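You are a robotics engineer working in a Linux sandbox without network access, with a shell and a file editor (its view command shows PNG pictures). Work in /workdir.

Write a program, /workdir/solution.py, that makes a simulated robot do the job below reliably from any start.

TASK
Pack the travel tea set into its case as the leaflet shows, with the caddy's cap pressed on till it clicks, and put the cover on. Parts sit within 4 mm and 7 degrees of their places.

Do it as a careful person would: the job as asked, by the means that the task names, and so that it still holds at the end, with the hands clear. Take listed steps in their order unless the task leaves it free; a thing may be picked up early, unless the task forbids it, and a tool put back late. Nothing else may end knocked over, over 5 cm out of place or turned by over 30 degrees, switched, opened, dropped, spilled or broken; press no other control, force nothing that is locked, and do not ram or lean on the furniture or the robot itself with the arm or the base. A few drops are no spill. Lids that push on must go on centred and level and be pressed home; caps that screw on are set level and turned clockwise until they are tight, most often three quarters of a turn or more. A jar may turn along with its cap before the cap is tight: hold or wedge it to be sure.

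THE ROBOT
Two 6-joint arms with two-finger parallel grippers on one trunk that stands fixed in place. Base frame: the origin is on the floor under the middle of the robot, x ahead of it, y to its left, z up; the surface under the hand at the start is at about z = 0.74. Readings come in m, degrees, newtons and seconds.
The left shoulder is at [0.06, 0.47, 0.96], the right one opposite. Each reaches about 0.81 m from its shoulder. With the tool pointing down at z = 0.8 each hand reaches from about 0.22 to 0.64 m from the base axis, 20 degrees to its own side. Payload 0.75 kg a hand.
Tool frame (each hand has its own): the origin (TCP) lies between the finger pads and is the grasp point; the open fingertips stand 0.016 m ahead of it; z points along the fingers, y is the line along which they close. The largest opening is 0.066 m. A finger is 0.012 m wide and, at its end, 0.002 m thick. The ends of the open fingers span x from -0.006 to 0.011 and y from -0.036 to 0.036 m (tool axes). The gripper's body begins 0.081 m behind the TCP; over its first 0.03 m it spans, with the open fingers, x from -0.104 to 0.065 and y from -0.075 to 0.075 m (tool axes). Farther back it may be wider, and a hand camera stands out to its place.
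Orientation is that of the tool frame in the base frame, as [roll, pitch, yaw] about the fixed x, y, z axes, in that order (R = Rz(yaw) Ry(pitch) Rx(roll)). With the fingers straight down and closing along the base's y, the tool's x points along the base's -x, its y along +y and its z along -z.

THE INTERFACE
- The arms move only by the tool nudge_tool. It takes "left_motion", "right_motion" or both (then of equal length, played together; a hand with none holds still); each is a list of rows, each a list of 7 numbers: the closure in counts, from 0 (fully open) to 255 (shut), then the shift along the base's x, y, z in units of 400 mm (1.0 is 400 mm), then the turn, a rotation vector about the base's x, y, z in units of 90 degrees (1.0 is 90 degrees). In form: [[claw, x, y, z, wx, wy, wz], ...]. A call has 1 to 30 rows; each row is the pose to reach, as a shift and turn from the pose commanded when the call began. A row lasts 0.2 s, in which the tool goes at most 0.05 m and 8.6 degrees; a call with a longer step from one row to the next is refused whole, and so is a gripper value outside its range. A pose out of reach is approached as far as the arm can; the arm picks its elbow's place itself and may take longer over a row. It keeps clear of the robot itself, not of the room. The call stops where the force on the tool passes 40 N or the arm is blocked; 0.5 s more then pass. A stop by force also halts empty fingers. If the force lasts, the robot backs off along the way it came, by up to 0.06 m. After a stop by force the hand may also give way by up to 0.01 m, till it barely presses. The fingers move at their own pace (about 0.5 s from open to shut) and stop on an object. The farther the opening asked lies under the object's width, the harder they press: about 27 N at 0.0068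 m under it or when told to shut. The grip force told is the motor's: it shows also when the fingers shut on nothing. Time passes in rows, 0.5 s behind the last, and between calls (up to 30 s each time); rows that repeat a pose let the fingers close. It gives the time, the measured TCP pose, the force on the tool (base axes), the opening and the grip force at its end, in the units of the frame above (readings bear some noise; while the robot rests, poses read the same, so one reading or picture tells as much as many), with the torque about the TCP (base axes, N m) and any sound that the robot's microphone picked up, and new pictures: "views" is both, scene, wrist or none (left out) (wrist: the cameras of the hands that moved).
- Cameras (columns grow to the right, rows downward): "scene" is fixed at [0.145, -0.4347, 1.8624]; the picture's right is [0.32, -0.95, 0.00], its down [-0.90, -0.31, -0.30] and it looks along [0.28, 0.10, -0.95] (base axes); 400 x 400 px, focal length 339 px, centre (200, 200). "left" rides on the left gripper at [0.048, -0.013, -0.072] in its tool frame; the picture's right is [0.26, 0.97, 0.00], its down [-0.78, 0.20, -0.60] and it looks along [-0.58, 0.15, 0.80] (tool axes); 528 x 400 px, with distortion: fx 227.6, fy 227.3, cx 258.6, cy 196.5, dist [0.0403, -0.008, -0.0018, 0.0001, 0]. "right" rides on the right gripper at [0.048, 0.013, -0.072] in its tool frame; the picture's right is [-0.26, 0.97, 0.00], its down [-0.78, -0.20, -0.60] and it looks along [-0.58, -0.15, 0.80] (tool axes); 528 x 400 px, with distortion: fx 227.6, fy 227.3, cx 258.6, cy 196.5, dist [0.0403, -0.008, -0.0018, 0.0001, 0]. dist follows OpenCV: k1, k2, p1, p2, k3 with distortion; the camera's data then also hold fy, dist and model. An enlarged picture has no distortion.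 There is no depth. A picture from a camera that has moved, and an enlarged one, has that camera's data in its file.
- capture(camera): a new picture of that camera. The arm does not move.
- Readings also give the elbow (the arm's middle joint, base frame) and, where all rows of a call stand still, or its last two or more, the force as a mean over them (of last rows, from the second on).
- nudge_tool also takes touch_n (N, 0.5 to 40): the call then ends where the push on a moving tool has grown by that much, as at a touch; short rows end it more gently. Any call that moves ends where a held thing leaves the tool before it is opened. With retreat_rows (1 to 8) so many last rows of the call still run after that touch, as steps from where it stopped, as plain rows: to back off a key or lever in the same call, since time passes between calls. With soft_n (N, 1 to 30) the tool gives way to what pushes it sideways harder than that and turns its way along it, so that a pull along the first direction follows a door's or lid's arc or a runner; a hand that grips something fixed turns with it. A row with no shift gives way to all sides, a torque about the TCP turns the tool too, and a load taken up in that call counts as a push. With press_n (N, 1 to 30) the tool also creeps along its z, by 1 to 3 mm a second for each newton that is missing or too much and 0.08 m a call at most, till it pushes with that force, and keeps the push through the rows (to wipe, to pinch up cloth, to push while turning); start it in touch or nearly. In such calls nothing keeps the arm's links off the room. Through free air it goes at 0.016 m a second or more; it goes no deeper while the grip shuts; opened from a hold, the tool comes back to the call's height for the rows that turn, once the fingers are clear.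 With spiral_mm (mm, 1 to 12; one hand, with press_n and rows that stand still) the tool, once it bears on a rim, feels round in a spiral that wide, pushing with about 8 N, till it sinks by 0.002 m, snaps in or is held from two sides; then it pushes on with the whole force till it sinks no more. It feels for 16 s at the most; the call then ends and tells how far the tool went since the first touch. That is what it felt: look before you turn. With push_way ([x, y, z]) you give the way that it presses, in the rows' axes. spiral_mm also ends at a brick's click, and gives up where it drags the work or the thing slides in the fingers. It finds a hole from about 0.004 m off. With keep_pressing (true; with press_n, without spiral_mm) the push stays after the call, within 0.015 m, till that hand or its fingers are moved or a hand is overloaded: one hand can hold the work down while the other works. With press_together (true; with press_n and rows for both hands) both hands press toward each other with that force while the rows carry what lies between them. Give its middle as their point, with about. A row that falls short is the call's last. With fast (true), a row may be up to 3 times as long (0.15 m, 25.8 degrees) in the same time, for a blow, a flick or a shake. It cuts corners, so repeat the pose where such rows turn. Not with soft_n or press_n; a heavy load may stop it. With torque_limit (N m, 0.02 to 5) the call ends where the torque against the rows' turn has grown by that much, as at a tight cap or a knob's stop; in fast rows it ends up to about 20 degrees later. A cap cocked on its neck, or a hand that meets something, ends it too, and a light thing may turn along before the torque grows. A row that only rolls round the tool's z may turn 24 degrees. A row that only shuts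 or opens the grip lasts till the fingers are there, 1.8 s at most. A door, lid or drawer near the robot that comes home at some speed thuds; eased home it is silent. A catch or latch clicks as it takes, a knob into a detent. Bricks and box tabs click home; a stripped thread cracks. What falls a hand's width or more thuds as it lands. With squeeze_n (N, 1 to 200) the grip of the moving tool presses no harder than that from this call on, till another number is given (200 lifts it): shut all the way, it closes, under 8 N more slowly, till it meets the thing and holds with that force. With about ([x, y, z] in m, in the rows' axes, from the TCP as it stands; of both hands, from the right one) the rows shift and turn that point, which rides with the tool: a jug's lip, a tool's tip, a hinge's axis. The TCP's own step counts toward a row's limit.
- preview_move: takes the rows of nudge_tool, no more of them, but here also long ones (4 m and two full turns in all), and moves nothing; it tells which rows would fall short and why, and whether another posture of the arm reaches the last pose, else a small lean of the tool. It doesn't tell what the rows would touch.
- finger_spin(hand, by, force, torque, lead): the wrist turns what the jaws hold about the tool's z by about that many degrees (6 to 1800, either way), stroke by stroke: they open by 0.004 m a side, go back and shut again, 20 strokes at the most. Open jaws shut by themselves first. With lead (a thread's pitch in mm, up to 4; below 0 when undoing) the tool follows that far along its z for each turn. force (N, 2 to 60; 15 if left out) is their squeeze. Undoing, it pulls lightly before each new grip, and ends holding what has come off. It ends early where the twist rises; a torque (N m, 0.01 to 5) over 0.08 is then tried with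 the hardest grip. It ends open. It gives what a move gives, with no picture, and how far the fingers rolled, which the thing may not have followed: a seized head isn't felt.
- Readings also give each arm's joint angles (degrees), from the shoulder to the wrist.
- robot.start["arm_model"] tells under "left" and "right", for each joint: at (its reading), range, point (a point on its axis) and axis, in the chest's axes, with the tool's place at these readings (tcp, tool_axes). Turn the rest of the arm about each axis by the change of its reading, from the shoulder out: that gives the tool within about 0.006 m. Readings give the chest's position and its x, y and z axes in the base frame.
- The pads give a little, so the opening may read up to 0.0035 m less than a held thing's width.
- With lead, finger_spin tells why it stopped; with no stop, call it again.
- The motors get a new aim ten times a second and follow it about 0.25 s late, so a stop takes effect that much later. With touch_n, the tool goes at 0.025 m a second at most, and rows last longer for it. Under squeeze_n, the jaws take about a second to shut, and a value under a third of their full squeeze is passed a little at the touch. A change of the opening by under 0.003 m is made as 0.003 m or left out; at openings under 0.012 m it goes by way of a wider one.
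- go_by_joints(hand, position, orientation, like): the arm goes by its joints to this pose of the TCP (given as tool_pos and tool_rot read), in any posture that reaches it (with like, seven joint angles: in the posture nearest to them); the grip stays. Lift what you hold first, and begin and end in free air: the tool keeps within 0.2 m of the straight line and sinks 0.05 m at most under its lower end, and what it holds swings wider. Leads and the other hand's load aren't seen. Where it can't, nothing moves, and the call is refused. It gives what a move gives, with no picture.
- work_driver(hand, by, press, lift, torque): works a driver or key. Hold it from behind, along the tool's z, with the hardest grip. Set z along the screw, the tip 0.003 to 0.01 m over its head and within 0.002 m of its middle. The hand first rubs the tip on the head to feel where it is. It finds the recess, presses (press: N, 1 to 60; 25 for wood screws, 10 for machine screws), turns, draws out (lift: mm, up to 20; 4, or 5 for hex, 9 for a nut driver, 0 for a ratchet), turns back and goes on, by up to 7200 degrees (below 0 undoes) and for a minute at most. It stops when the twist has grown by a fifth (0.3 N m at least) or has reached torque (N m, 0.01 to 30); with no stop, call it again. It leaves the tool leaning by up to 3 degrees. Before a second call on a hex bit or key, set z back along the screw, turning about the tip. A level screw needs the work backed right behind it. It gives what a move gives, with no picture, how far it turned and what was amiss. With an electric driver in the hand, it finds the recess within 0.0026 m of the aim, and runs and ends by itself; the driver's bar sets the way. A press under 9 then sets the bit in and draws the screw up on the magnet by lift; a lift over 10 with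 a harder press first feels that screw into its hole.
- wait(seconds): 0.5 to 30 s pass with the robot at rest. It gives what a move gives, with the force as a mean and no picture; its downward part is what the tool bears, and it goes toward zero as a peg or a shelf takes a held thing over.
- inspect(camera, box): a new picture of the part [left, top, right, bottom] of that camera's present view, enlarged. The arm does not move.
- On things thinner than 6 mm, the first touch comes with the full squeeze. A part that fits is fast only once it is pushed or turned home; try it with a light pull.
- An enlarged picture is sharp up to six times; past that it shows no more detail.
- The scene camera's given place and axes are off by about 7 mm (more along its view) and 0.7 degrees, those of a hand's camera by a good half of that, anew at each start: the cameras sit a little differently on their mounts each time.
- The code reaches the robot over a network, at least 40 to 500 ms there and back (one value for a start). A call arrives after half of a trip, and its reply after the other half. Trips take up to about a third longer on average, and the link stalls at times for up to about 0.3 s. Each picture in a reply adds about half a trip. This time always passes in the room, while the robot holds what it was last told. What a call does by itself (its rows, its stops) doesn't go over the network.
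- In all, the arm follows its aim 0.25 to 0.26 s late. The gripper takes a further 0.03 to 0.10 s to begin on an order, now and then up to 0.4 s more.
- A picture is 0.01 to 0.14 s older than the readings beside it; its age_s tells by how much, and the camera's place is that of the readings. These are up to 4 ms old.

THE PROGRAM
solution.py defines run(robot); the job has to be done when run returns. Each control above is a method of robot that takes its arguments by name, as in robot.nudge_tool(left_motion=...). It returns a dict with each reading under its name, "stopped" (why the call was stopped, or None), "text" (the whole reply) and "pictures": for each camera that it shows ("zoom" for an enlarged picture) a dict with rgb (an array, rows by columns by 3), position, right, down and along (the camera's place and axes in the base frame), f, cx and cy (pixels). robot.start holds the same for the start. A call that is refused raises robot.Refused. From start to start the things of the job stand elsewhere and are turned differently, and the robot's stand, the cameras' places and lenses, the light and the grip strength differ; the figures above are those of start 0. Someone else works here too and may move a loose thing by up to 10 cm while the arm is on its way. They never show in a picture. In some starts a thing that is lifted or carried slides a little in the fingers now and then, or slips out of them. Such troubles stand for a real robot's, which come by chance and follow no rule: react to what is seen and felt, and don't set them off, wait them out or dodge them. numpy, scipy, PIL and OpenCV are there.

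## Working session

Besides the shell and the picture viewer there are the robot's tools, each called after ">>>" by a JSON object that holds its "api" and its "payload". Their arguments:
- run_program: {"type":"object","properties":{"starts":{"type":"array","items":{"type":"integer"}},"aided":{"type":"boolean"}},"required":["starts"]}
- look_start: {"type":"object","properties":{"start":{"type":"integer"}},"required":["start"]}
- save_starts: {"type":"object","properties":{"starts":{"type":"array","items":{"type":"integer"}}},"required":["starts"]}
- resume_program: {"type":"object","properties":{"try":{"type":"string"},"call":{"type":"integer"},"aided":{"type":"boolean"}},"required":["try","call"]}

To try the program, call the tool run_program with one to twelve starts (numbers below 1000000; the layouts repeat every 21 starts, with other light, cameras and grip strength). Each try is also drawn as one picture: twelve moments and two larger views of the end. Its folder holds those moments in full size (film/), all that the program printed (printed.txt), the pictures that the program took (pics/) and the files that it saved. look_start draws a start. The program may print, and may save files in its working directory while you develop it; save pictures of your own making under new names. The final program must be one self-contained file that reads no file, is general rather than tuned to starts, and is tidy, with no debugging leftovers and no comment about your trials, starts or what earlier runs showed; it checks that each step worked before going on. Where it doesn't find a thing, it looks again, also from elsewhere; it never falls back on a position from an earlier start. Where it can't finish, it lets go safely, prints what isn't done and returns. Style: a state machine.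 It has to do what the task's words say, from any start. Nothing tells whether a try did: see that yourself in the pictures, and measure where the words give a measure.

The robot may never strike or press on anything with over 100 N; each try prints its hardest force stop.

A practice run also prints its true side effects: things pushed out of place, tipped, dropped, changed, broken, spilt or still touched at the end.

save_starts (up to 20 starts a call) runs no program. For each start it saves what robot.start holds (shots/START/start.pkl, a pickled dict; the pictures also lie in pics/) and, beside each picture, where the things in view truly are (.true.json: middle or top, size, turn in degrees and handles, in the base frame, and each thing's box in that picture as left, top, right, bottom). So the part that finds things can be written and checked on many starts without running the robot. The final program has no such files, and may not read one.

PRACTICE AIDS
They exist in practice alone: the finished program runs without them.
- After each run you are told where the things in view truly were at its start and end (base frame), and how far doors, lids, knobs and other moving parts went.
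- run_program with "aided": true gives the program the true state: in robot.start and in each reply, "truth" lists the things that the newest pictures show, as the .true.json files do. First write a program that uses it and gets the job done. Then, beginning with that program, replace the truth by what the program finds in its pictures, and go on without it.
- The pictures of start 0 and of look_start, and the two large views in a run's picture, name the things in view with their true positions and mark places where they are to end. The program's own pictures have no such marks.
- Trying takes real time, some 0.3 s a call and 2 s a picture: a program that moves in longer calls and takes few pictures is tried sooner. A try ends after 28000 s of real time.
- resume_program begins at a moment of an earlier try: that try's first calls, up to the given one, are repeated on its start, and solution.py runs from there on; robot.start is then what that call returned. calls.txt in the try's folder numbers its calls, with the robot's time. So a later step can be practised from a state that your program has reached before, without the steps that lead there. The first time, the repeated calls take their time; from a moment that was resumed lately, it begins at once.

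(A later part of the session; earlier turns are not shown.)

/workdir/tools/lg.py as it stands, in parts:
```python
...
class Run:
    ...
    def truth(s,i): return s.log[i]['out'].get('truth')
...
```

>>> {"api": "run_program", "payload": {"starts": [230,231,232,233,234,235,236,237,238,239], "aided": true}}

```text
start 230: the program ran to its end; ended at 504 s after 258 calls; force stops 0; side effects: none; picture: runs/030_start230/film.png
truly, at the start (base frame, m): fitted tea case middle [0.499, -0.145, 0.753], turned -91.0 degrees; clay brewing pot middle [0.576, 0.074, 0.771], turned -100.0 degrees; sharing pitcher middle [0.591, 0.279, 0.778], turned -20.0 degrees; sealed travel caddy middle [0.677, 0.197, 0.771], turned -111.0 degrees; tasting cup middle [0.42, 0.078, 0.765], turned -90.0 degrees; tasting cup middle [0.42, 0.262, 0.765], turned -90.0 degrees; tasting cup middle [0.298, 0.015, 0.761], turned -68.0 degrees; tasting cup middle [0.42, 0.17, 0.765], turned -90.0 degrees; steel infuser middle [0.579, 0.191, 0.766], turned -144.0 degrees; clay pot lid middle [0.5, 0.262, 0.761], turned -90.0 degrees; bamboo tea scoop middle [0.317, 0.202, 0.755], turned 38.0 degrees; bamboo case cover middle [0.483, -0.548, 0.8], turned -139.0 degrees; travel caddy cap middle [0.5, 0.17, 0.756], turned -90.0 degrees; tea ware board middle [0.46, 0.17, 0.744], turned -90.0 degrees; checked towel middle [0.394, 0.5, 0.762], its own corners [[0.302, 0.599, 0.771], [0.302, 0.393, 0.774], [0.489, 0.406, 0.746], [0.5, 0.617, 0.746]], 36% lying open; bamboo washing basket middle [0.5, 0.5, 0.777], turned -90.0 degrees
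truly, at the end (base frame, m): fitted tea case middle [0.5, -0.145, 0.753], turned -91.0 degrees; clay brewing pot middle [0.55, -0.059, 0.773], turned -128.0 degrees; sharing pitcher middle [0.547, -0.149, 0.78], turned -84.0 degrees; sealed travel caddy middle [0.546, -0.238, 0.781], turned -160.0 degrees; tasting cup middle [0.42, 0.262, 0.765], turned -90.0 degrees; tasting cup middle [0.42, 0.17, 0.765], turned -90.0 degrees; steel infuser middle [0.579, 0.191, 0.766], turned -144.0 degrees; clay pot lid middle [0.5, 0.262, 0.761], turned -90.0 degrees; bamboo tea scoop middle [0.317, 0.202, 0.755], turned 38.0 degrees; bamboo case cover middle [0.499, -0.145, 0.81], turned -91.0 degrees; checked towel middle [0.394, 0.5, 0.762], its own corners [[0.302, 0.599, 0.771], [0.302, 0.393, 0.774], [0.489, 0.406, 0.746], [0.5, 0.617, 0.746]], 36% lying open; bamboo washing basket middle [0.5, 0.5, 0.777], turned -90.0 degrees
256 finish cover w=27.8 f=[ 0.2  0.5 -5.8]
END calls=259 t=503 cpu=59 wall=517 left: ['scoop', 'green cup', 'blue cup', 'white cup', 'black cup', 'cap', 'infuser', 'lid'] {'cover': 3, 'blocked': 2, ('search', 'cover'): 4}

start 231: the program ran to its end; ended at 465 s after 243 calls; force stops 0; side effects: none; picture: runs/030_start231/film.png
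truly, at the start (base frame, m): fitted tea case middle [0.482, -0.362, 0.753], turned -105.0 degrees; clay brewing pot middle [0.676, 0.064, 0.763], turned 24.0 degrees; sharing pitcher middle [0.581, 0.1, 0.778], turned -126.0 degrees; sealed travel caddy middle [0.598, -0.131, 0.779], turned 46.0 degrees; tasting cup middle [0.433, -0.103, 0.765], turned 92.0 degrees; tasting cup middle [0.42, 0.062, 0.765], turned -90.0 degrees; tasting cup middle [0.313, -0.139, 0.765], turned -67.0 degrees; tasting cup middle [0.42, -0.03, 0.765], turned -90.0 degrees; steel infuser middle [0.5, -0.122, 0.766], turned -90.0 degrees; clay pot lid middle [0.5, 0.062, 0.761], turned -90.0 degrees; bamboo tea scoop middle [0.323, 0.012, 0.755], turned -25.0 degrees; bamboo case cover middle [0.473, -0.697, 0.8], turned 178.0 degrees; travel caddy cap middle [0.497, -0.012, 0.756], turned -4.0 degrees; travel tea set leaflet middle [0.767, -0.347, 0.873], turned -89.0 degrees; checked towel middle [0.394, 0.3, 0.762], its own corners [[0.302, 0.399, 0.771], [0.302, 0.193, 0.774], [0.489, 0.206, 0.746], [0.5, 0.417, 0.746]], 36% lying open; bamboo washing basket middle [0.5, 0.3, 0.777], turned -90.0 degrees
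truly, at the end (base frame, m): fitted tea case middle [0.482, -0.362, 0.753], turned -105.0 degrees; clay brewing pot middle [0.55, -0.29, 0.773], turned 61.0 degrees; tasting cup middle [0.433, -0.103, 0.765], turned 92.0 degrees; tasting cup middle [0.42, 0.062, 0.765], turned -90.0 degrees; tasting cup middle [0.313, -0.139, 0.765], turned -67.0 degrees; tasting cup middle [0.422, -0.032, 0.765], turned -90.0 degrees; steel infuser middle [0.5, -0.122, 0.766], turned -90.0 degrees; clay pot lid middle [0.5, 0.062, 0.761], turned -90.0 degrees; bamboo tea scoop middle [0.323, 0.012, 0.755], turned -25.0 degrees; bamboo case cover middle [0.482, -0.363, 0.81], turned 75.0 degrees; travel caddy cap middle [0.497, -0.012, 0.756], turned -4.0 degrees
242 finish cover w=27.7 f=[-0.9  0.5 -5.8]
END calls=244 t=465 cpu=59 wall=515 left: ['scoop', 'green cup', 'blue cup', 'white cup', 'black cup', 'cap', 'infuser', 'lid'] {'blocked': 1, ('search', 'cover'): 2}

start 232: the program ran to its end; ended at 772 s after 309 calls; force stops 0; side effects: none; picture: runs/030_start232/film.png
truly, at the start (base frame, m): fitted tea case middle [0.495, -0.157, 0.753], turned -91.0 degrees; clay brewing pot middle [0.678, 0.139, 0.763], turned 75.0 degrees; sharing pitcher middle [0.58, 0.262, 0.778], turned -90.0 degrees; sealed travel caddy middle [0.675, 0.254, 0.771], turned 175.0 degrees; tasting cup middle [0.348, 0.188, 0.765], turned 116.0 degrees; tasting cup middle [0.42, 0.262, 0.765], turned -90.0 degrees; tasting cup middle [0.343, 0.006, 0.76], turned -150.0 degrees; tasting cup middle [0.499, 0.198, 0.765], turned -89.0 degrees; clay pot lid middle [0.5, 0.262, 0.761], turned -90.0 degrees; bamboo tea scoop middle [0.314, 0.113, 0.755], turned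 13.0 degrees; bamboo case cover middle [0.44, -0.528, 0.8], turned -120.0 degrees; travel caddy cap middle [0.564, 0.177, 0.756], turned 79.0 degrees; tea ware board middle [0.46, 0.17, 0.744], turned -90.0 degrees; checked towel middle [0.394, 0.5, 0.762], its own corners [[0.302, 0.599, 0.771], [0.302, 0.393, 0.774], [0.489, 0.406, 0.746], [0.5, 0.617, 0.746]], 36% lying open; bamboo washing basket middle [0.5, 0.5, 0.777], turned -90.0 degrees; red t-shirt middle [0.599, 0.508, 0.783], its own corners (two of the hem, then the upper outer ends) [[0.518, 0.519, 0.747], [0.607, 0.534, 0.746], [0.618, 0.407, 0.746], [0.545, 0.583, 0.747]], the middle of its top edge [0.687, 0.447, 0.747], 16% lying open
truly, at the end (base frame, m): fitted tea case middle [0.495, -0.157, 0.753], turned -91.0 degrees; clay brewing pot middle [0.545, -0.071, 0.773], turned 38.0 degrees; sealed travel caddy middle [0.541, -0.249, 0.781], turned 72.0 degrees; tasting cup middle [0.348, 0.188, 0.765], turned 116.0 degrees; tasting cup middle [0.42, 0.262, 0.765], turned -90.0 degrees; tasting cup middle [0.343, 0.006, 0.76], turned -150.0 degrees; tasting cup middle [0.499, 0.198, 0.765], turned -89.0 degrees; steel infuser middle [0.5, 0.078, 0.766], turned -90.0 degrees; clay pot lid middle [0.5, 0.262, 0.761], turned -90.0 degrees; bamboo tea scoop middle [0.314, 0.113, 0.755], turned 13.0 degrees; bamboo case cover middle [0.44, -0.528, 0.8], turned -120.0 degrees; travel caddy cap middle [0.564, 0.177, 0.756], turned 79.0 degrees; checked towel middle [0.394, 0.5, 0.762], its own corners [[0.302, 0.599, 0.771], [0.302, 0.393, 0.774], [0.489, 0.406, 0.746], [0.5, 0.617, 0.746]], 36% lying open; bamboo washing basket middle [0.5, 0.5, 0.777], turned -90.0 degrees
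306 finish caddy w=56.5 f=[-0.1  0.4 -5.8]
END calls=310 t=772 cpu=187 wall=785 left: ['scoop', 'green cup', 'blue cup', 'white cup', 'black cup', 'pitcher', 'cap', 'infuser', 'lid', 'cover'] {'pitcher': 3, 'blocked': 1, ('search', 'pitcher'): 6}

start 233: the program ran to its end; ended at 435 s after 189 calls; force stops 0; side effects: none; picture: runs/030_start233/film.png
truly, at the start (base frame, m): fitted tea case middle [0.48, -0.354, 0.753], turned -86.0 degrees; clay brewing pot middle [0.58, -0.03, 0.771], turned -90.0 degrees; sharing pitcher middle [0.652, -0.014, 0.77], turned -96.0 degrees; sealed travel caddy middle [0.58, -0.122, 0.779], turned -90.0 degrees; tasting cup middle [0.292, -0.198, 0.757], turned -115.0 degrees; tasting cup middle [0.404, 0.052, 0.765], turned 140.0 degrees; tasting cup middle [0.34, -0.122, 0.765], turned -90.0 degrees; tasting cup middle [0.42, -0.03, 0.765], turned -90.0 degrees; steel infuser middle [0.585, 0.069, 0.766], turned -144.0 degrees; clay pot lid middle [0.5, 0.062, 0.761], turned -90.0 degrees; bamboo tea scoop middle [0.34, 0.02, 0.755], turned -90.0 degrees; bamboo case cover middle [0.451, -0.704, 0.8], turned -54.0 degrees; travel caddy cap middle [0.5, -0.03, 0.756], turned -90.0 degrees; tea ware board middle [0.46, -0.03, 0.744], turned -90.0 degrees; checked towel middle [0.394, 0.3, 0.762], its own corners [[0.302, 0.399, 0.771], [0.302, 0.193, 0.774], [0.489, 0.206, 0.746], [0.5, 0.417, 0.746]], 36% lying open; bamboo washing basket middle [0.5, 0.3, 0.777], turned -90.0 degrees
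truly, at the end (base frame, m): fitted tea case middle [0.48, -0.354, 0.753], turned -86.0 degrees; clay brewing pot middle [0.522, -0.261, 0.773], turned -128.0 degrees; sharing pitcher middle [0.526, -0.357, 0.78], turned 136.0 degrees; sealed travel caddy middle [0.534, -0.443, 0.781], turned -120.0 degrees; tasting cup middle [0.292, -0.198, 0.757], turned -115.0 degrees; tasting cup middle [0.404, 0.052, 0.765], turned 140.0 degrees; tasting cup middle [0.34, -0.122, 0.765], turned -90.0 degrees; tasting cup middle [0.42, -0.03, 0.765], turned -90.0 degrees; steel infuser middle [0.585, 0.069, 0.766], turned -144.0 degrees; clay pot lid middle [0.5, 0.062, 0.761], turned -90.0 degrees; bamboo tea scoop middle [0.34, 0.02, 0.755], turned -90.0 degrees; bamboo case cover middle [0.443, -0.44, 0.824], turned 47.0 degrees; travel caddy cap middle [0.5, -0.03, 0.756], turned -90.0 degrees
188 finish cover w=65.6 f=[1.9 0.5 3.1]
END calls=190 t=435 cpu=43 wall=410 left: ['scoop', 'green cup', 'blue cup', 'white cup', 'black cup', 'cap', 'infuser', 'lid', 'cover'] {'cover': 5, 'blocked': 1, ('search', 'cover'): 2, ('search', 'case'): 6}

start 234: the program ran to its end; ended at 527 s after 276 calls; force stops 0; side effects: none; picture: runs/030_start234/film.png
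truly, at the start (base frame, m): fitted tea case middle [0.567, -0.213, 0.753], turned -89.0 degrees; clay brewing pot middle [0.64, 0.062, 0.771], turned -141.0 degrees; sharing pitcher middle [0.63, 0.212, 0.778], turned -90.0 degrees; sealed travel caddy middle [0.724, 0.216, 0.771], turned -85.0 degrees; tasting cup middle [0.47, 0.028, 0.765], turned -90.0 degrees; tasting cup middle [0.47, 0.212, 0.765], turned -90.0 degrees; tasting cup middle [0.388, -0.034, 0.761], turned -163.0 degrees; tasting cup middle [0.48, 0.11, 0.765], turned -72.0 degrees; steel infuser middle [0.55, 0.028, 0.766], turned -90.0 degrees; clay pot lid middle [0.55, 0.212, 0.761], turned -90.0 degrees; bamboo tea scoop middle [0.412, 0.133, 0.755], turned -91.0 degrees; bamboo case cover middle [0.492, -0.561, 0.8], turned 129.0 degrees; travel caddy cap middle [0.55, 0.12, 0.756], turned -90.0 degrees; tea ware board middle [0.51, 0.12, 0.744], turned -90.0 degrees; checked towel middle [0.444, 0.45, 0.762], its own corners [[0.352, 0.549, 0.771], [0.352, 0.343, 0.774], [0.539, 0.356, 0.746], [0.55, 0.567, 0.746]], 36% lying open
truly, at the end (base frame, m): fitted tea case middle [0.567, -0.213, 0.753], turned -89.0 degrees; clay brewing pot middle [0.612, -0.123, 0.773], turned 161.0 degrees; sharing pitcher middle [0.614, -0.217, 0.78], turned 179.0 degrees; sealed travel caddy middle [0.614, -0.304, 0.781], turned 169.0 degrees; tasting cup middle [0.47, 0.028, 0.765], turned -90.0 degrees; tasting cup middle [0.47, 0.212, 0.765], turned -90.0 degrees; tasting cup middle [0.388, -0.034, 0.761], turned -163.0 degrees; tasting cup middle [0.48, 0.11, 0.765], turned -72.0 degrees; steel infuser middle [0.55, 0.028, 0.766], turned -90.0 degrees; clay pot lid middle [0.55, 0.212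, 0.761], turned -90.0 degrees; bamboo tea scoop middle [0.412, 0.133, 0.755], turned -91.0 degrees; bamboo case cover middle [0.566, -0.212, 0.81], turned 91.0 degrees; travel caddy cap middle [0.55, 0.12, 0.756], turned -90.0 degrees; checked towel middle [0.444, 0.45, 0.762], its own corners [[0.352, 0.549, 0.771], [0.352, 0.343, 0.774], [0.539, 0.356, 0.746], [0.55, 0.567, 0.746]], 36% lying open
274 finish cover w=27.7 f=[-0.7 -0.3 -6.3]
END calls=277 t=527 cpu=52 wall=527 left: ['scoop', 'green cup', 'blue cup', 'white cup', 'black cup', 'cap', 'infuser', 'lid'] {'blocked': 1, ('search', 'cover'): 2}

start 235: the program ran to its end; ended at 540 s after 266 calls; force stops 0; side effects: none; picture: runs/030_start235/film.png
truly, at the start (base frame, m): fitted tea case middle [0.508, -0.169, 0.753], turned -88.0 degrees; clay brewing pot middle [0.595, 0.181, 0.771], turned 164.0 degrees; sharing pitcher middle [0.58, 0.262, 0.778], turned -90.0 degrees; sealed travel caddy middle [0.676, 0.256, 0.771], turned -121.0 degrees; tasting cup middle [0.413, 0.091, 0.765], turned 30.0 degrees; tasting cup middle [0.42, 0.262, 0.765], turned -90.0 degrees; tasting cup middle [0.304, 0.042, 0.765], turned -174.0 degrees; tasting cup middle [0.42, 0.17, 0.765], turned -90.0 degrees; steel infuser middle [0.583, 0.083, 0.766], turned -166.0 degrees; clay pot lid middle [0.5, 0.262, 0.761], turned -90.0 degrees; bamboo tea scoop middle [0.347, 0.194, 0.755], turned -97.0 degrees; bamboo case cover middle [0.451, -0.509, 0.8], turned 42.0 degrees; travel caddy cap middle [0.5, 0.17, 0.756], turned -90.0 degrees; tea ware board middle [0.46, 0.17, 0.744], turned -90.0 degrees; checked towel middle [0.394, 0.5, 0.762], its own corners [[0.302, 0.599, 0.771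], [0.302, 0.393, 0.774], [0.489, 0.406, 0.746], [0.5, 0.617, 0.746]], 36% lying open; bamboo washing basket middle [0.5, 0.5, 0.777], turned -90.0 degrees
truly, at the end (base frame, m): fitted tea case middle [0.508, -0.169, 0.753], turned -88.0 degrees; clay brewing pot middle [0.552, -0.079, 0.773], turned 133.0 degrees; sharing pitcher middle [0.554, -0.173, 0.78], turned 170.0 degrees; sealed travel caddy middle [0.558, -0.259, 0.781], turned -172.0 degrees; tasting cup middle [0.413, 0.091, 0.765], turned 30.0 degrees; tasting cup middle [0.42, 0.262, 0.765], turned -90.0 degrees; tasting cup middle [0.304, 0.042, 0.765], turned -174.0 degrees; tasting cup middle [0.42, 0.17, 0.765], turned -90.0 degrees; steel infuser middle [0.583, 0.083, 0.766], turned -166.0 degrees; clay pot lid middle [0.5, 0.262, 0.761], turned -90.0 degrees; bamboo tea scoop middle [0.347, 0.194, 0.755], turned -97.0 degrees; bamboo case cover middle [0.507, -0.169, 0.81], turned -88.0 degrees; travel caddy cap middle [0.5, 0.17, 0.756], turned -90.0 degrees; checked towel middle [0.394, 0.5, 0.762], its own corners [[0.302, 0.599, 0.771], [0.302, 0.393, 0.774], [0.489, 0.406, 0.746], [0.5, 0.617, 0.746]], 36% lying open; bamboo washing basket middle [0.5, 0.5, 0.777], turned -90.0 degrees
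264 finish cover w=27.8 f=[ 0.1  0.4 -5.1]
END calls=267 t=540 cpu=47 wall=525 left: ['scoop', 'green cup', 'blue cup', 'white cup', 'black cup', 'cap', 'infuser', 'lid'] {'blocked': 1, ('search', 'cover'): 2}

start 236: the program ran to its end; ended at 523 s after 223 calls; force stops 0; side effects: none; picture: runs/030_start236/film.png
truly, at the start (base frame, m): fitted tea case middle [0.465, -0.171, 0.753], turned 0.0 degrees; clay brewing pot middle [0.669, 0.265, 0.763], turned -90.0 degrees; sharing pitcher middle [0.666, 0.175, 0.77], turned -61.0 degrees; sealed travel caddy middle [0.58, 0.078, 0.779], turned -90.0 degrees; tasting cup middle [0.42, 0.078, 0.765], turned -90.0 degrees; tasting cup middle [0.42, 0.262, 0.765], turned -90.0 degrees; tasting cup middle [0.463, 0.167, 0.765], turned 8.0 degrees; steel infuser middle [0.5, 0.078, 0.766], turned -90.0 degrees; clay pot lid middle [0.5, 0.262, 0.761], turned -90.0 degrees; bamboo tea scoop middle [0.36, 0.175, 0.755], turned 146.0 degrees; bamboo case cover middle [0.437, -0.543, 0.8], turned -52.0 degrees; travel caddy cap middle [0.569, 0.141, 0.756], turned -93.0 degrees; tea ware board middle [0.46, 0.17, 0.744], turned -90.0 degrees; checked towel middle [0.394, 0.5, 0.762], its own corners [[0.302, 0.599, 0.771], [0.302, 0.393, 0.774], [0.489, 0.406, 0.746], [0.5, 0.617, 0.746]], 36% lying open; bamboo washing basket middle [0.5, 0.5, 0.777], turned -90.0 degrees; travel tea set leaflet middle [0.803, -0.153, 0.873], turned -88.0 degrees
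truly, at the end (base frame, m): fitted tea case middle [0.465, -0.171, 0.753], turned 0.0 degrees; clay brewing pot middle [0.378, -0.126, 0.773], turned -134.0 degrees; sharing pitcher middle [0.472, -0.125, 0.78], turned -72.0 degrees; sealed travel caddy middle [0.557, -0.125, 0.781], turned -137.0 degrees; tasting cup middle [0.42, 0.078, 0.765], turned -90.0 degrees; tasting cup middle [0.42, 0.262, 0.765], turned -90.0 degrees; tasting cup middle [0.275, 0.101, 0.76], turned 110.0 degrees; tasting cup middle [0.463, 0.167, 0.765], turned 8.0 degrees; steel infuser middle [0.5, 0.078, 0.766], turned -90.0 degrees; clay pot lid middle [0.5, 0.262, 0.761], turned -90.0 degrees; bamboo tea scoop middle [0.36, 0.175, 0.755], turned 146.0 degrees; bamboo case cover middle [0.465, -0.171, 0.81], turned 0.0 degrees; travel caddy cap middle [0.569, 0.141, 0.756], turned -93.0 degrees; checked towel middle [0.394, 0.5, 0.762], its own corners [[0.302, 0.599, 0.771], [0.302, 0.393, 0.774], [0.489, 0.406, 0.746], [0.5, 0.617, 0.746]], 36% lying open; bamboo washing basket middle [0.5, 0.5, 0.777], turned -90.0 degrees; red t-shirt middle [0.599, 0.507, 0.783], its own corners (two of the hem, then the upper outer ends) [[0.518, 0.519, 0.747], [0.607, 0.534, 0.746], [0.618, 0.407, 0.746], [0.545, 0.583, 0.747]], the middle of its top edge [0.687, 0.447, 0.747], 16% lying open
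221 finish cover w=27.8 f=[ 0.5 -1.  -5.7]
END calls=224 t=523 cpu=61 wall=501 left: ['scoop', 'green cup', 'blue cup', 'white cup', 'black cup', 'cap', 'infuser', 'lid'] {'blocked': 1, ('search', 'cover'): 2}

start 237: the program ran to its end; ended at 505 s after 251 calls; force stops 0; side effects: none; picture: runs/030_start237/film.png
truly, at the start (base frame, m): fitted tea case middle [0.505, -0.137, 0.753], turned -93.0 degrees; clay brewing pot middle [0.674, 0.12, 0.763], turned -159.0 degrees; sharing pitcher middle [0.61, 0.303, 0.778], turned -147.0 degrees; sealed travel caddy middle [0.673, 0.217, 0.771], turned -109.0 degrees; tasting cup middle [0.442, 0.071, 0.765], turned 151.0 degrees; tasting cup middle [0.42, 0.262, 0.765], turned -90.0 degrees; tasting cup middle [0.349, 0.126, 0.765], turned -79.0 degrees; tasting cup middle [0.42, 0.17, 0.765], turned -90.0 degrees; steel infuser middle [0.536, 0.069, 0.766], turned -122.0 degrees; clay pot lid middle [0.5, 0.262, 0.761], turned -90.0 degrees; bamboo tea scoop middle [0.309, 0.243, 0.755], turned 54.0 degrees; bamboo case cover middle [0.443, -0.489, 0.8], turned -16.0 degrees; travel caddy cap middle [0.488, 0.183, 0.756], turned -67.0 degrees; bamboo washing basket middle [0.5, 0.5, 0.777], turned -90.0 degrees; checked towel middle [0.394, 0.5, 0.762], its own corners [[0.302, 0.599, 0.771], [0.302, 0.393, 0.774], [0.489, 0.406, 0.746], [0.5, 0.617, 0.746]], 36% lying open; red t-shirt middle [0.599, 0.507, 0.783], its own corners (two of the hem, then the upper outer ends) [[0.518, 0.519, 0.747], [0.607, 0.534, 0.746], [0.618, 0.407, 0.746], [0.545, 0.583, 0.747]], the middle of its top edge [0.687, 0.447, 0.747], 16% lying open
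truly, at the end (base frame, m): fitted tea case middle [0.505, -0.137, 0.753], turned -93.0 degrees; clay brewing pot middle [0.558, -0.051, 0.773], turned 179.0 degrees; sharing pitcher middle [0.551, -0.143, 0.78], turned -173.0 degrees; sealed travel caddy middle [0.548, -0.23, 0.781], turned 176.0 degrees; tasting cup middle [0.442, 0.071, 0.765], turned 151.0 degrees; tasting cup middle [0.42, 0.262, 0.765], turned -90.0 degrees; tasting cup middle [0.349, 0.126, 0.765], turned -79.0 degrees; tasting cup middle [0.42, 0.17, 0.765], turned -90.0 degrees; steel infuser middle [0.536, 0.069, 0.766], turned -122.0 degrees; clay pot lid middle [0.5, 0.262, 0.761], turned -90.0 degrees; bamboo tea scoop middle [0.309, 0.243, 0.755], turned 54.0 degrees; bamboo case cover middle [0.504, -0.137, 0.81], turned 87.0 degrees; travel caddy cap middle [0.488, 0.183, 0.756], turned -67.0 degrees; checked towel middle [0.394, 0.5, 0.762], its own corners [[0.302, 0.599, 0.771], [0.302, 0.393, 0.774], [0.489, 0.406, 0.746], [0.5, 0.617, 0.746]], 36% lying open; bamboo washing basket middle [0.5, 0.5, 0.777], turned -90.0 degrees
249 finish cover w=27.7 f=[-0.4  0.5 -4.5]
END calls=252 t=505 cpu=47 wall=470 left: ['scoop', 'green cup', 'blue cup', 'white cup', 'black cup', 'cap', 'infuser', 'lid'] {'blocked': 1, ('search', 'cover'): 2}

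start 238: the program ran to its end; ended at 442 s after 237 calls; force stops 0; side effects: none; picture: runs/030_start238/film.png
truly, at the start (base frame, m): fitted tea case middle [0.475, -0.103, 0.753], turned 171.0 degrees; clay brewing pot middle [0.58, 0.27, 0.771], turned -90.0 degrees; sharing pitcher middle [0.679, 0.386, 0.77], turned -147.0 degrees; sealed travel caddy middle [0.58, 0.178, 0.779], turned -90.0 degrees; tasting cup middle [0.501, 0.146, 0.765], turned 47.0 degrees; tasting cup middle [0.42, 0.362, 0.765], turned -90.0 degrees; tasting cup middle [0.582, 0.11, 0.757], turned -107.0 degrees; tasting cup middle [0.392, 0.294, 0.765], turned 103.0 degrees; steel infuser middle [0.671, 0.292, 0.758], turned -163.0 degrees; clay pot lid middle [0.494, 0.337, 0.761], turned 145.0 degrees; bamboo tea scoop middle [0.34, 0.32, 0.755], turned -90.0 degrees; bamboo case cover middle [0.475, -0.451, 0.8], turned -117.0 degrees; travel caddy cap middle [0.508, 0.227, 0.756], turned -98.0 degrees; tea ware board middle [0.46, 0.27, 0.744], turned -90.0 degrees; bamboo washing basket middle [0.5, 0.6, 0.777], turned -90.0 degrees; checked towel middle [0.394, 0.6, 0.762], its own corners [[0.302, 0.699, 0.771], [0.302, 0.493, 0.774], [0.489, 0.506, 0.746], [0.5, 0.717, 0.746]], 36% lying open
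truly, at the end (base frame, m): fitted tea case middle [0.475, -0.103, 0.753], turned 171.0 degrees; clay brewing pot middle [0.553, -0.165, 0.773], turned -156.0 degrees; sharing pitcher middle [0.46, -0.148, 0.78], turned 104.0 degrees; tasting cup middle [0.501, 0.146, 0.765], turned 47.0 degrees; tasting cup middle [0.42, 0.362, 0.765], turned -90.0 degrees; tasting cup middle [0.582, 0.11, 0.757], turned -107.0 degrees; tasting cup middle [0.392, 0.294, 0.765], turned 103.0 degrees; steel infuser middle [0.671, 0.292, 0.758], turned -163.0 degrees; clay pot lid middle [0.494, 0.337, 0.761], turned 145.0 degrees; bamboo tea scoop middle [0.34, 0.32, 0.755], turned -90.0 degrees; bamboo case cover middle [0.473, -0.104, 0.81], turned 171.0 degrees; travel caddy cap middle [0.508, 0.227, 0.756], turned -98.0 degrees; checked towel middle [0.394, 0.6, 0.762], its own corners [[0.302, 0.699, 0.771], [0.302, 0.493, 0.774], [0.489, 0.506, 0.746], [0.5, 0.717, 0.746]], 36% lying open; bamboo washing basket middle [0.5, 0.6, 0.777], turned -90.0 degrees; red t-shirt middle [0.599, 0.607, 0.783], its own corners (two of the hem, then the upper outer ends) [[0.518, 0.619, 0.747], [0.607, 0.634, 0.746], [0.618, 0.507, 0.746], [0.545, 0.683, 0.747]], the middle of its top edge [0.687, 0.547, 0.747], 16% lying open
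235 finish cover w=27.8 f=[ 1.7  0.1 -5.9]
END calls=238 t=442 cpu=47 wall=460 left: ['scoop', 'green cup', 'blue cup', 'white cup', 'black cup', 'cap', 'infuser', 'lid'] {'blocked': 1, ('search', 'cover'): 2}

start 239: the program ran to its end; ended at 611 s after 278 calls; force stops 0; side effects: none; picture: runs/030_start239/film.png
truly, at the start (base frame, m): fitted tea case middle [0.504, -0.164, 0.753], turned -90.0 degrees; clay brewing pot middle [0.58, 0.17, 0.771], turned -90.0 degrees; sharing pitcher middle [0.676, 0.252, 0.77], turned 112.0 degrees; sealed travel caddy middle [0.664, 0.147, 0.771], turned -158.0 degrees; tasting cup middle [0.472, 0.076, 0.765], turned -153.0 degrees; tasting cup middle [0.42, 0.262, 0.765], turned -90.0 degrees; tasting cup middle [0.316, 0.102, 0.765], turned -65.0 degrees; tasting cup middle [0.4, 0.193, 0.765], turned -91.0 degrees; steel infuser middle [0.55, 0.078, 0.766], turned -20.0 degrees; clay pot lid middle [0.533, 0.266, 0.761], turned -39.0 degrees; bamboo tea scoop middle [0.34, 0.22, 0.755], turned -90.0 degrees; bamboo case cover middle [0.537, -0.52, 0.8], turned -160.0 degrees; travel caddy cap middle [0.464, 0.157, 0.756], turned 94.0 degrees; tea ware board middle [0.46, 0.17, 0.744], turned -90.0 degrees; checked towel middle [0.394, 0.5, 0.762], its own corners [[0.302, 0.599, 0.771], [0.302, 0.393, 0.774], [0.489, 0.406, 0.746], [0.5, 0.617, 0.746]], 36% lying open; bamboo washing basket middle [0.5, 0.5, 0.777], turned -90.0 degrees
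truly, at the end (base frame, m): fitted tea case middle [0.504, -0.164, 0.753], turned -90.0 degrees; clay brewing pot middle [0.553, -0.075, 0.773], turned -113.0 degrees; sharing pitcher middle [0.552, -0.169, 0.78], turned 69.0 degrees; sealed travel caddy middle [0.551, -0.256, 0.781], turned 141.0 degrees; tasting cup middle [0.472, 0.076, 0.765], turned -153.0 degrees; tasting cup middle [0.42, 0.262, 0.765], turned -90.0 degrees; tasting cup middle [0.316, 0.102, 0.765], turned -66.0 degrees; tasting cup middle [0.4, 0.193, 0.765], turned -92.0 degrees; steel infuser middle [0.55, 0.078, 0.766], turned -20.0 degrees; clay pot lid middle [0.533, 0.266, 0.761], turned -39.0 degrees; bamboo tea scoop middle [0.34, 0.22, 0.755], turned -90.0 degrees; bamboo case cover middle [0.505, -0.163, 0.81], turned 90.0 degrees; travel caddy cap middle [0.464, 0.157, 0.756], turned 94.0 degrees; checked towel middle [0.394, 0.5, 0.762], its own corners [[0.302, 0.599, 0.771], [0.302, 0.393, 0.774], [0.489, 0.406, 0.746], [0.5, 0.617, 0.746]], 36% lying open; bamboo washing basket middle [0.5, 0.5, 0.777], turned -90.0 degrees
276 finish cover w=27.7 f=[-1.4 -0.4 -5.4]
END calls=279 t=611 cpu=49 wall=553 left: ['scoop', 'green cup', 'blue cup', 'white cup', 'black cup', 'cap', 'infuser', 'lid'] {'cover': 3, 'blocked': 1, ('search', 'cover'): 2}
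```

```bash
cd /workdir/runs; grep -n "DROP\|BLOCKED" 030_start*/trace.txt | cut -c1-200; echo; grep -n -A40 "DROP" 030_start233/trace.txt | cut -c1-170; echo; grep -n -B14 -A12 "BLOCKED" 030_start232/trace.txt | cut -c1-190
```

```text
030_start230/trace.txt:89:   DROP 195 cover way let go at [0.486, -0.389, 0.917] tilt 5 -> [([0.473, -0.362, 0.835], 15)]
030_start230/trace.txt:90:   BLOCKED 195 ('injected',) ['<module>', 'run', 'run_', 'step', 'carry']
030_start230/trace.txt:103:   BLOCKED 218 ('stopped in row 11 (right hand): the held thing left the tool; the commanded po ['carry', 'carry', 'lift', 'follow', '_send']
030_start231/trace.txt:94:   DROP 202 cover way let go at [0.483, -0.468, 0.915] tilt 2 -> [([0.477, -0.484, 0.819], 7)]
030_start231/trace.txt:95:   BLOCKED 202 ('injected',) ['<module>', 'run', 'run_', 'step', 'carry']
030_start232/trace.txt:43:   BLOCKED 112 ('stopped in row 10 (right hand): the held thing left the tool; the commanded po ['carry', 'carry', 'lift', 'follow', '_send']
030_start233/trace.txt:66:   DROP 149 cover way let go at [0.472, -0.468, 0.921] tilt 5 -> [([0.443, -0.44, 0.824], 10)]
030_start233/trace.txt:67:   BLOCKED 149 ('injected',) ['<module>', 'run', 'run_', 'step', 'carry']
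030_start234/trace.txt:102:   DROP 234 cover way let go at [0.553, -0.284, 0.911] tilt 1 -> [([0.522, -0.302, 0.823], 9)]
030_start234/trace.txt:103:   BLOCKED 234 ('injected',) ['<module>', 'run', 'run_', 'step', 'carry']
030_start235/trace.txt:101:   DROP 224 cover way let go at [0.492, -0.27, 0.913] tilt 5 -> [([0.482, -0.28, 0.821], 7)]
030_start235/trace.txt:102:   BLOCKED 224 ('injected',) ['<module>', 'run', 'run_', 'step', 'carry']
030_start236/trace.txt:79:   DROP 183 cover way let go at [0.454, -0.357, 0.916] tilt 3 -> [([0.44, -0.383, 0.815], 6)]
030_start236/trace.txt:80:   BLOCKED 183 ('injected',) ['<module>', 'run', 'run_', 'step', 'carry']
030_start237/trace.txt:89:   DROP 208 cover way let go at [0.455, -0.384, 0.915] tilt 3 -> [([0.471, -0.393, 0.814], 6)]
030_start237/trace.txt:90:   BLOCKED 208 ('injected',) ['<module>', 'run', 'run_', 'step', 'carry']
030_start238/trace.txt:91:   DROP 197 cover way let go at [0.477, -0.243, 0.917] tilt 5 -> [([0.486, -0.229, 0.832], 22)]
030_start238/trace.txt:92:   BLOCKED 197 ('injected',) ['<module>', 'run', 'run_', 'step', 'carry']
030_start239/trace.txt:106:   DROP 236 cover way let go at [0.474, -0.37, 0.909] tilt 1 -> [([0.48, -0.34, 0.818], 6)]
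030_start239/trace.txt:107:   BLOCKED 236 ('injected',) ['<module>', 'run', 'run_', 'step', 'carry']

66:   DROP 149 cover way let go at [0.472, -0.468, 0.921] tilt 5 -> [([0.443, -0.44, 0.824], 10)]
67-   BLOCKED 149 ('injected',) ['<module>', 'run', 'run_', 'step', 'carry']
68-149 recover cover w=65.8 f=[ 8.8 -0.6  0.4]
69-150 search cover w=0.0 f=[ 4.9 -1.5 -1.4]
70-   look 154: 0 seen LOST {'cover'}  
71-   look 156: 0 seen LOST {'cover'}  
72-   look 158: 0 seen LOST {'cover'}  
73-158 preview cover w=65.6 f=[-10.5   2.   -5. ]
74-   look 161: 1 seen | case UNSEEN [ 3.9 -6.2 -0.5] tilt 0/0 yaw -0.9 
75-161 search case w=65.6 f=[2.5 0.1 3.6]
76-   look 163: 1 seen LOST {'case'}  
77-   look 165: 1 seen LOST {'case'}  
78-   look 167: 2 seen LOST {'case'}  
79-167 preview cover w=65.6 f=[-10.   -0.7  -1.5]
80-   look 170: 1 seen | case UNSEEN [ 4.5 -5.1 -0.5] tilt 0/0 yaw -0.9 
81-170 search case w=65.6 f=[2.7 0.9 4.2]
82-   look 172: 1 seen LOST {'case'}  
83-   look 174: 1 seen LOST {'case'}  
84-   look 176: 2 seen LOST {'case'}  
85-176 preview cover w=65.6 f=[-11.1  -0.2  -0.8]
86-   look 179: 1 seen | case UNSEEN [ 3.9 -5.5 -0.5] tilt 0/0 yaw -1.0 
87-179 search case w=65.6 f=[0.9 0.7 4.3]
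88-   look 181: 1 seen LOST {'case'}  
89-   look 183: 1 seen LOST {'case'}  
90-   look 185: 2 seen LOST {'case'}  
91-185 preview cover w=65.6 f=[-10.5  -0.2  -1.2]
92-   look 188: 1 seen | case UNSEEN [ 3.9 -5.6 -0.5] tilt 0/0 yaw -1.0 
93-188 finish cover w=65.6 f=[1.9 0.5 3.1]
94-END calls=190 t=435 cpu=43 wall=410 left: ['scoop', 'green cup', 'blue cup', 'white cup', 'black cup', 'cap', 'infuser', 'lid', 'cover'] {'cover': 5, 'blocked': 1, ('s

29-86 set_down pitcher w=52.2 f=[-0.2  1.5  2.7]
30-      87 miss [-0.4 -0.4  1.2] f [-3.4  6.4  2.6] gap 7.2
31-      88 miss [-0.5  0.3  2.9] f [-7.8 16.7  4.1] gap 1.4
32-88 release pitcher w=52.2 f=[-7.8 16.7  4.1]
33-   look 92: 2 seen | pitcher 0.98 [ 0.2  2.2 -0.1] tilt 0/0 
34-== pitcher right cost -0.8 tilt 0/0 seat t=203 cpu=40 wall=281
35-   look 99: 4 seen | pitcher 0.98 [ 0.3  2.  -0.1] tilt 0/0 
36-   look 101: 3 seen LOST {'pitcher'} | pitcher UNSEEN [ 3.3 82.1 -0.1] tilt 0/0 
37-== pitcher right cost -0.8 tilt 0/0 seat t=227 cpu=41 wall=297
38-   look 105: 3 seen | pitcher 0.98 [ 0.7  2.3 -0.4] tilt 0/0 
39-   look 107: 3 seen | pitcher 0.95 [ 0.8  2.2 -0.3] tilt 0/0 
40-111 carry pitcher w=51.8 f=[ 1.  -0.2  6.6]
41-   TEXT 112 heard: thud, thud
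42-   TEXT 112 stopped in row 10 (right hand): the held thing left the tool; the commanded pose is now the measured one
43:   BLOCKED 112 ('stopped in row 10 (right hand): the held thing left the tool; the commanded po ['carry', 'carry', 'lift', 'follow', '_send']
44-112 recover pitcher w=0.0 f=[-1.   0.8  0.9]
45-113 search pitcher w=0.0 f=[-0.3 -0.2  0.5]
46-   look 116: 2 seen LOST {'pitcher'}  
47-   look 118: 2 seen LOST {'pitcher'}  
48-   look 120: 1 seen LOST {'pitcher'}  
49-120 search pitcher w=66.1 f=[-6.9 -4.2 -1.4]
50-   look 125: 1 seen LOST {'pitcher'}  
51-   look 127: 3 seen LOST {'pitcher'}  
52-   look 129: 2 seen LOST {'pitcher'}  
53-   look 131: 4 seen LOST {'pitcher'}  
54-   look 133: 6 seen LOST {'pitcher'}  
55-   look 135: 3 seen LOST {'pitcher'}  
```

View /workdir/runs/030_start232/film.png

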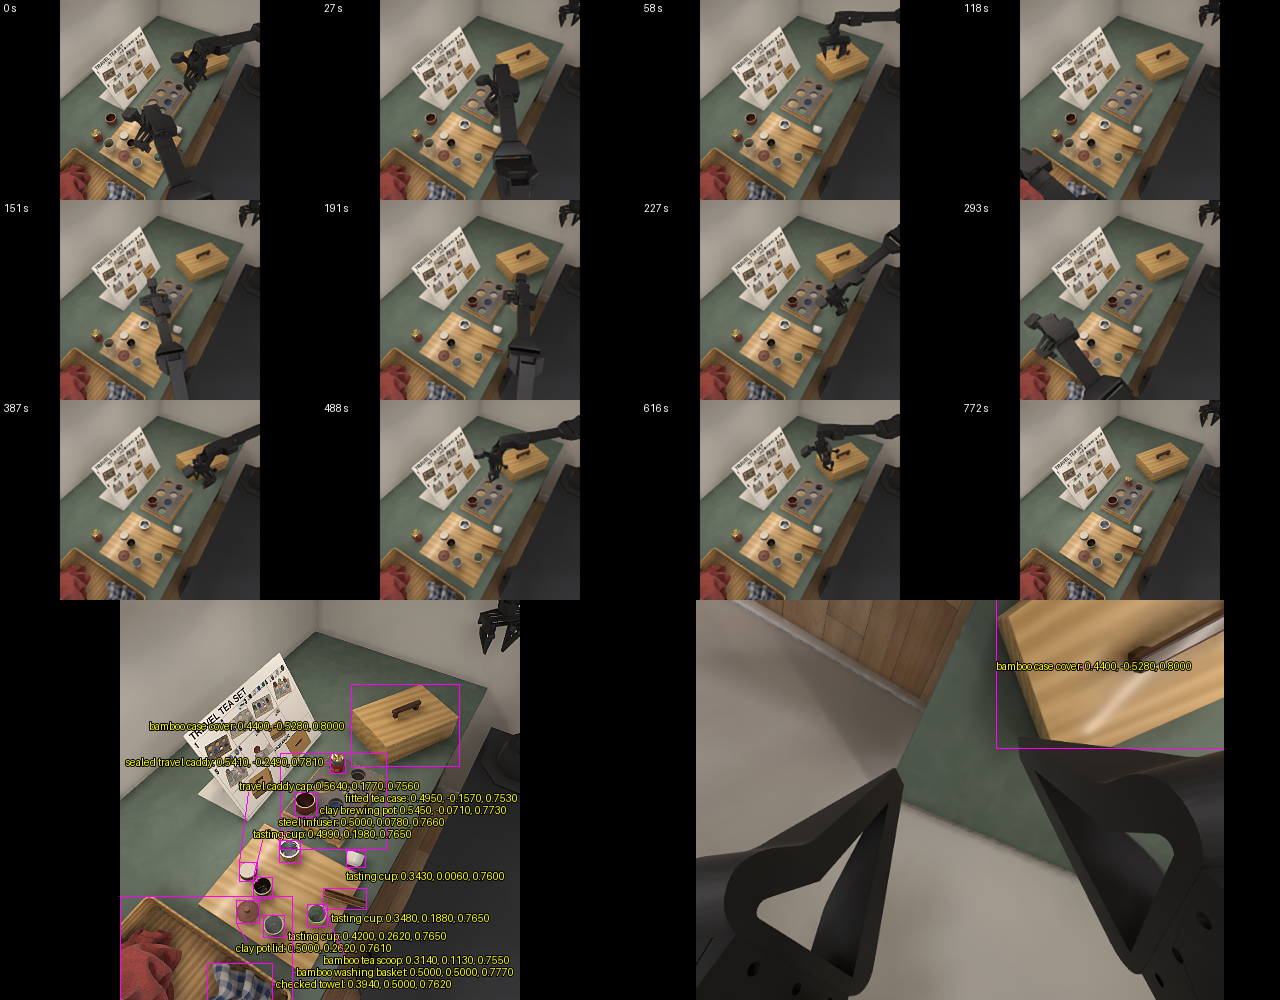

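```bash
cd /workdir/tools; sed -n 14,34p ../runs/030_start232/trace.txt | cut -c1-160; python - <<'E'
from lg import *
R=Run('030_start232')
for i in (92,99,101,105,107,116,118,120):
    print(i,[(t['centre'],t['tilt']) for t in R.truth(i) or [] if 'pitcher' in t['name']])
E
python lg.py 030_start232 108 113; grep -h "^==" ../runs/028_start*/trace.txt | grep -v seat | awk '{print $2,$8,$9}' | tr -d '[],' | awk '{print int($2*100)}' | sort -n | uniq -c
```

```text
      63 miss [ 1.1 -1.7  4. ] f [-4.2  5.1  2.5] gap 13.3
      65 miss [ 0.8  1.1 -3.9] f [ 17.8 -19.6  -7.1] gap 5.3
      66 miss [1.6 0.  3.2] f [-3.8  5.   5.1] gap 1.5
   look 67: 2 seen  | held 0.89 [-0.1  3.   0.6] tilt 0/1 grip [-0.8  0.   1.1 -0.6 -0.3  0. ]
67 release pot w=58.3 f=[-3.8  5.   5.1]
   look 71: 2 seen | pot 0.87 [0.  3.  0.4] tilt 0/0 
71 accept pot w=66.1 f=[ 12.4 -15.8  -4.3]
== pitcher left cost 2.7 tilt 18/18 [0.31, -0.12, 0.74] t=166 cpu=39 wall=249
   look 75: 3 seen | pitcher 0.96 [-0.8  3.2 -0.2] tilt 0/0 
   look 77: 3 seen | pitcher 0.96 [-0.9  3.1 -0.1] tilt 0/0 
80 carry pitcher w=52.2 f=[-9.8  4.3  3.5]
   look 82: 3 seen  | held 0.97 [-0.8  3.   1.3] tilt 0/0 grip [-0.4 -0.   0.8 -0.2  0.2 -0.2]
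83 line_up pitcher w=52.2 f=[-7.8 19.6 -1.2]
   look 84: 2 seen  | held 0.97 [0.6 1.4 0.1] tilt 0/0 grip [-0.4 -0.1  0.8 -0.3  0.2 -0.2]
   look 86: 2 seen  | held 0.95 [0.1 1.3 1.2] tilt 0/0 grip [-0.4 -0.1  0.8 -0.3  0.2 -0.2]
86 set_down pitcher w=52.2 f=[-0.2  1.5  2.7]
      87 miss [-0.4 -0.4  1.2] f [-3.4  6.4  2.6] gap 7.2
      88 miss [-0.5  0.3  2.9] f [-7.8 16.7  4.1] gap 1.4
88 release pitcher w=52.2 f=[-7.8 16.7  4.1]
   look 92: 2 seen | pitcher 0.98 [ 0.2  2.2 -0.1] tilt 0/0 
== pitcher right cost -0.8 tilt 0/0 seat t=203 cpu=40 wall=281
92 [([0.309, -0.121, 0.77], 0)]
99 [([0.309, -0.121, 0.77], 0)]
101 [([0.306, -0.201, 0.77], 0)]
105 [([0.306, -0.201, 0.77], 0)]
107 [([0.306, -0.201, 0.77], 0)]
116 [([-0.67, -0.854, 0.027], 92)]
118 [([-0.67, -0.854, 0.027], 92)]
120 [([-0.67, -0.854, 0.027], 92)]
108 approach r 3 d [-1.  1. -8.] [0. 0. 0.] p [ 307.  -202.1  802.1] q [ 48.  20. 116.  -1.  44.  -0.] f [0. 0. 4.] w66.1  
109 approach r 3 d [ 6.  7. 11.] [ 2. -1. -0.] p [ 307.8 -200.5  803.1] q [ 48.  20. 116.  -1.  44.  -1.] f [-2.  1. -6.] w66.1  
110 approach r 5 d [ -6.  -7. -32.] [-2.  1. -0.] p [ 307.7 -201.2  781.7] q [ 48.  24. 117.  -1.  40.  -1.] f [1. 1. 3.] w66.1  
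111 grasp r 2 d [0. 0. 0.] [0. 0. 0.] p [ 307.9 -201.5  781.5] q [ 48.  24. 117.  -1.  40.  -0.] f [ 1. -0.  7.] w51.8  
112 carry r 11 d [  3.   6. 100.] [ 1. -1.  0.] p [ 307.7 -200.4  869.7] q [ 48.  12. 113.  -1.  56.  -1.] f [-1.  1.  1.] w0.0 STOP thud, thud
113 recover r 2 d [0. 0. 0.] [0. 0. 0.] p [ 307.7 -200.5  869.7] q [ 48.  12. 113.  -1.  56.  -1.] f [-0. -0.  0.] w0.0  
     16 0
     33 31
     14 32
     11 34
      1 35
      1 37
      1 38
      1 40
      1 43
      1 44
      3 100
      1 800
      1 900
```

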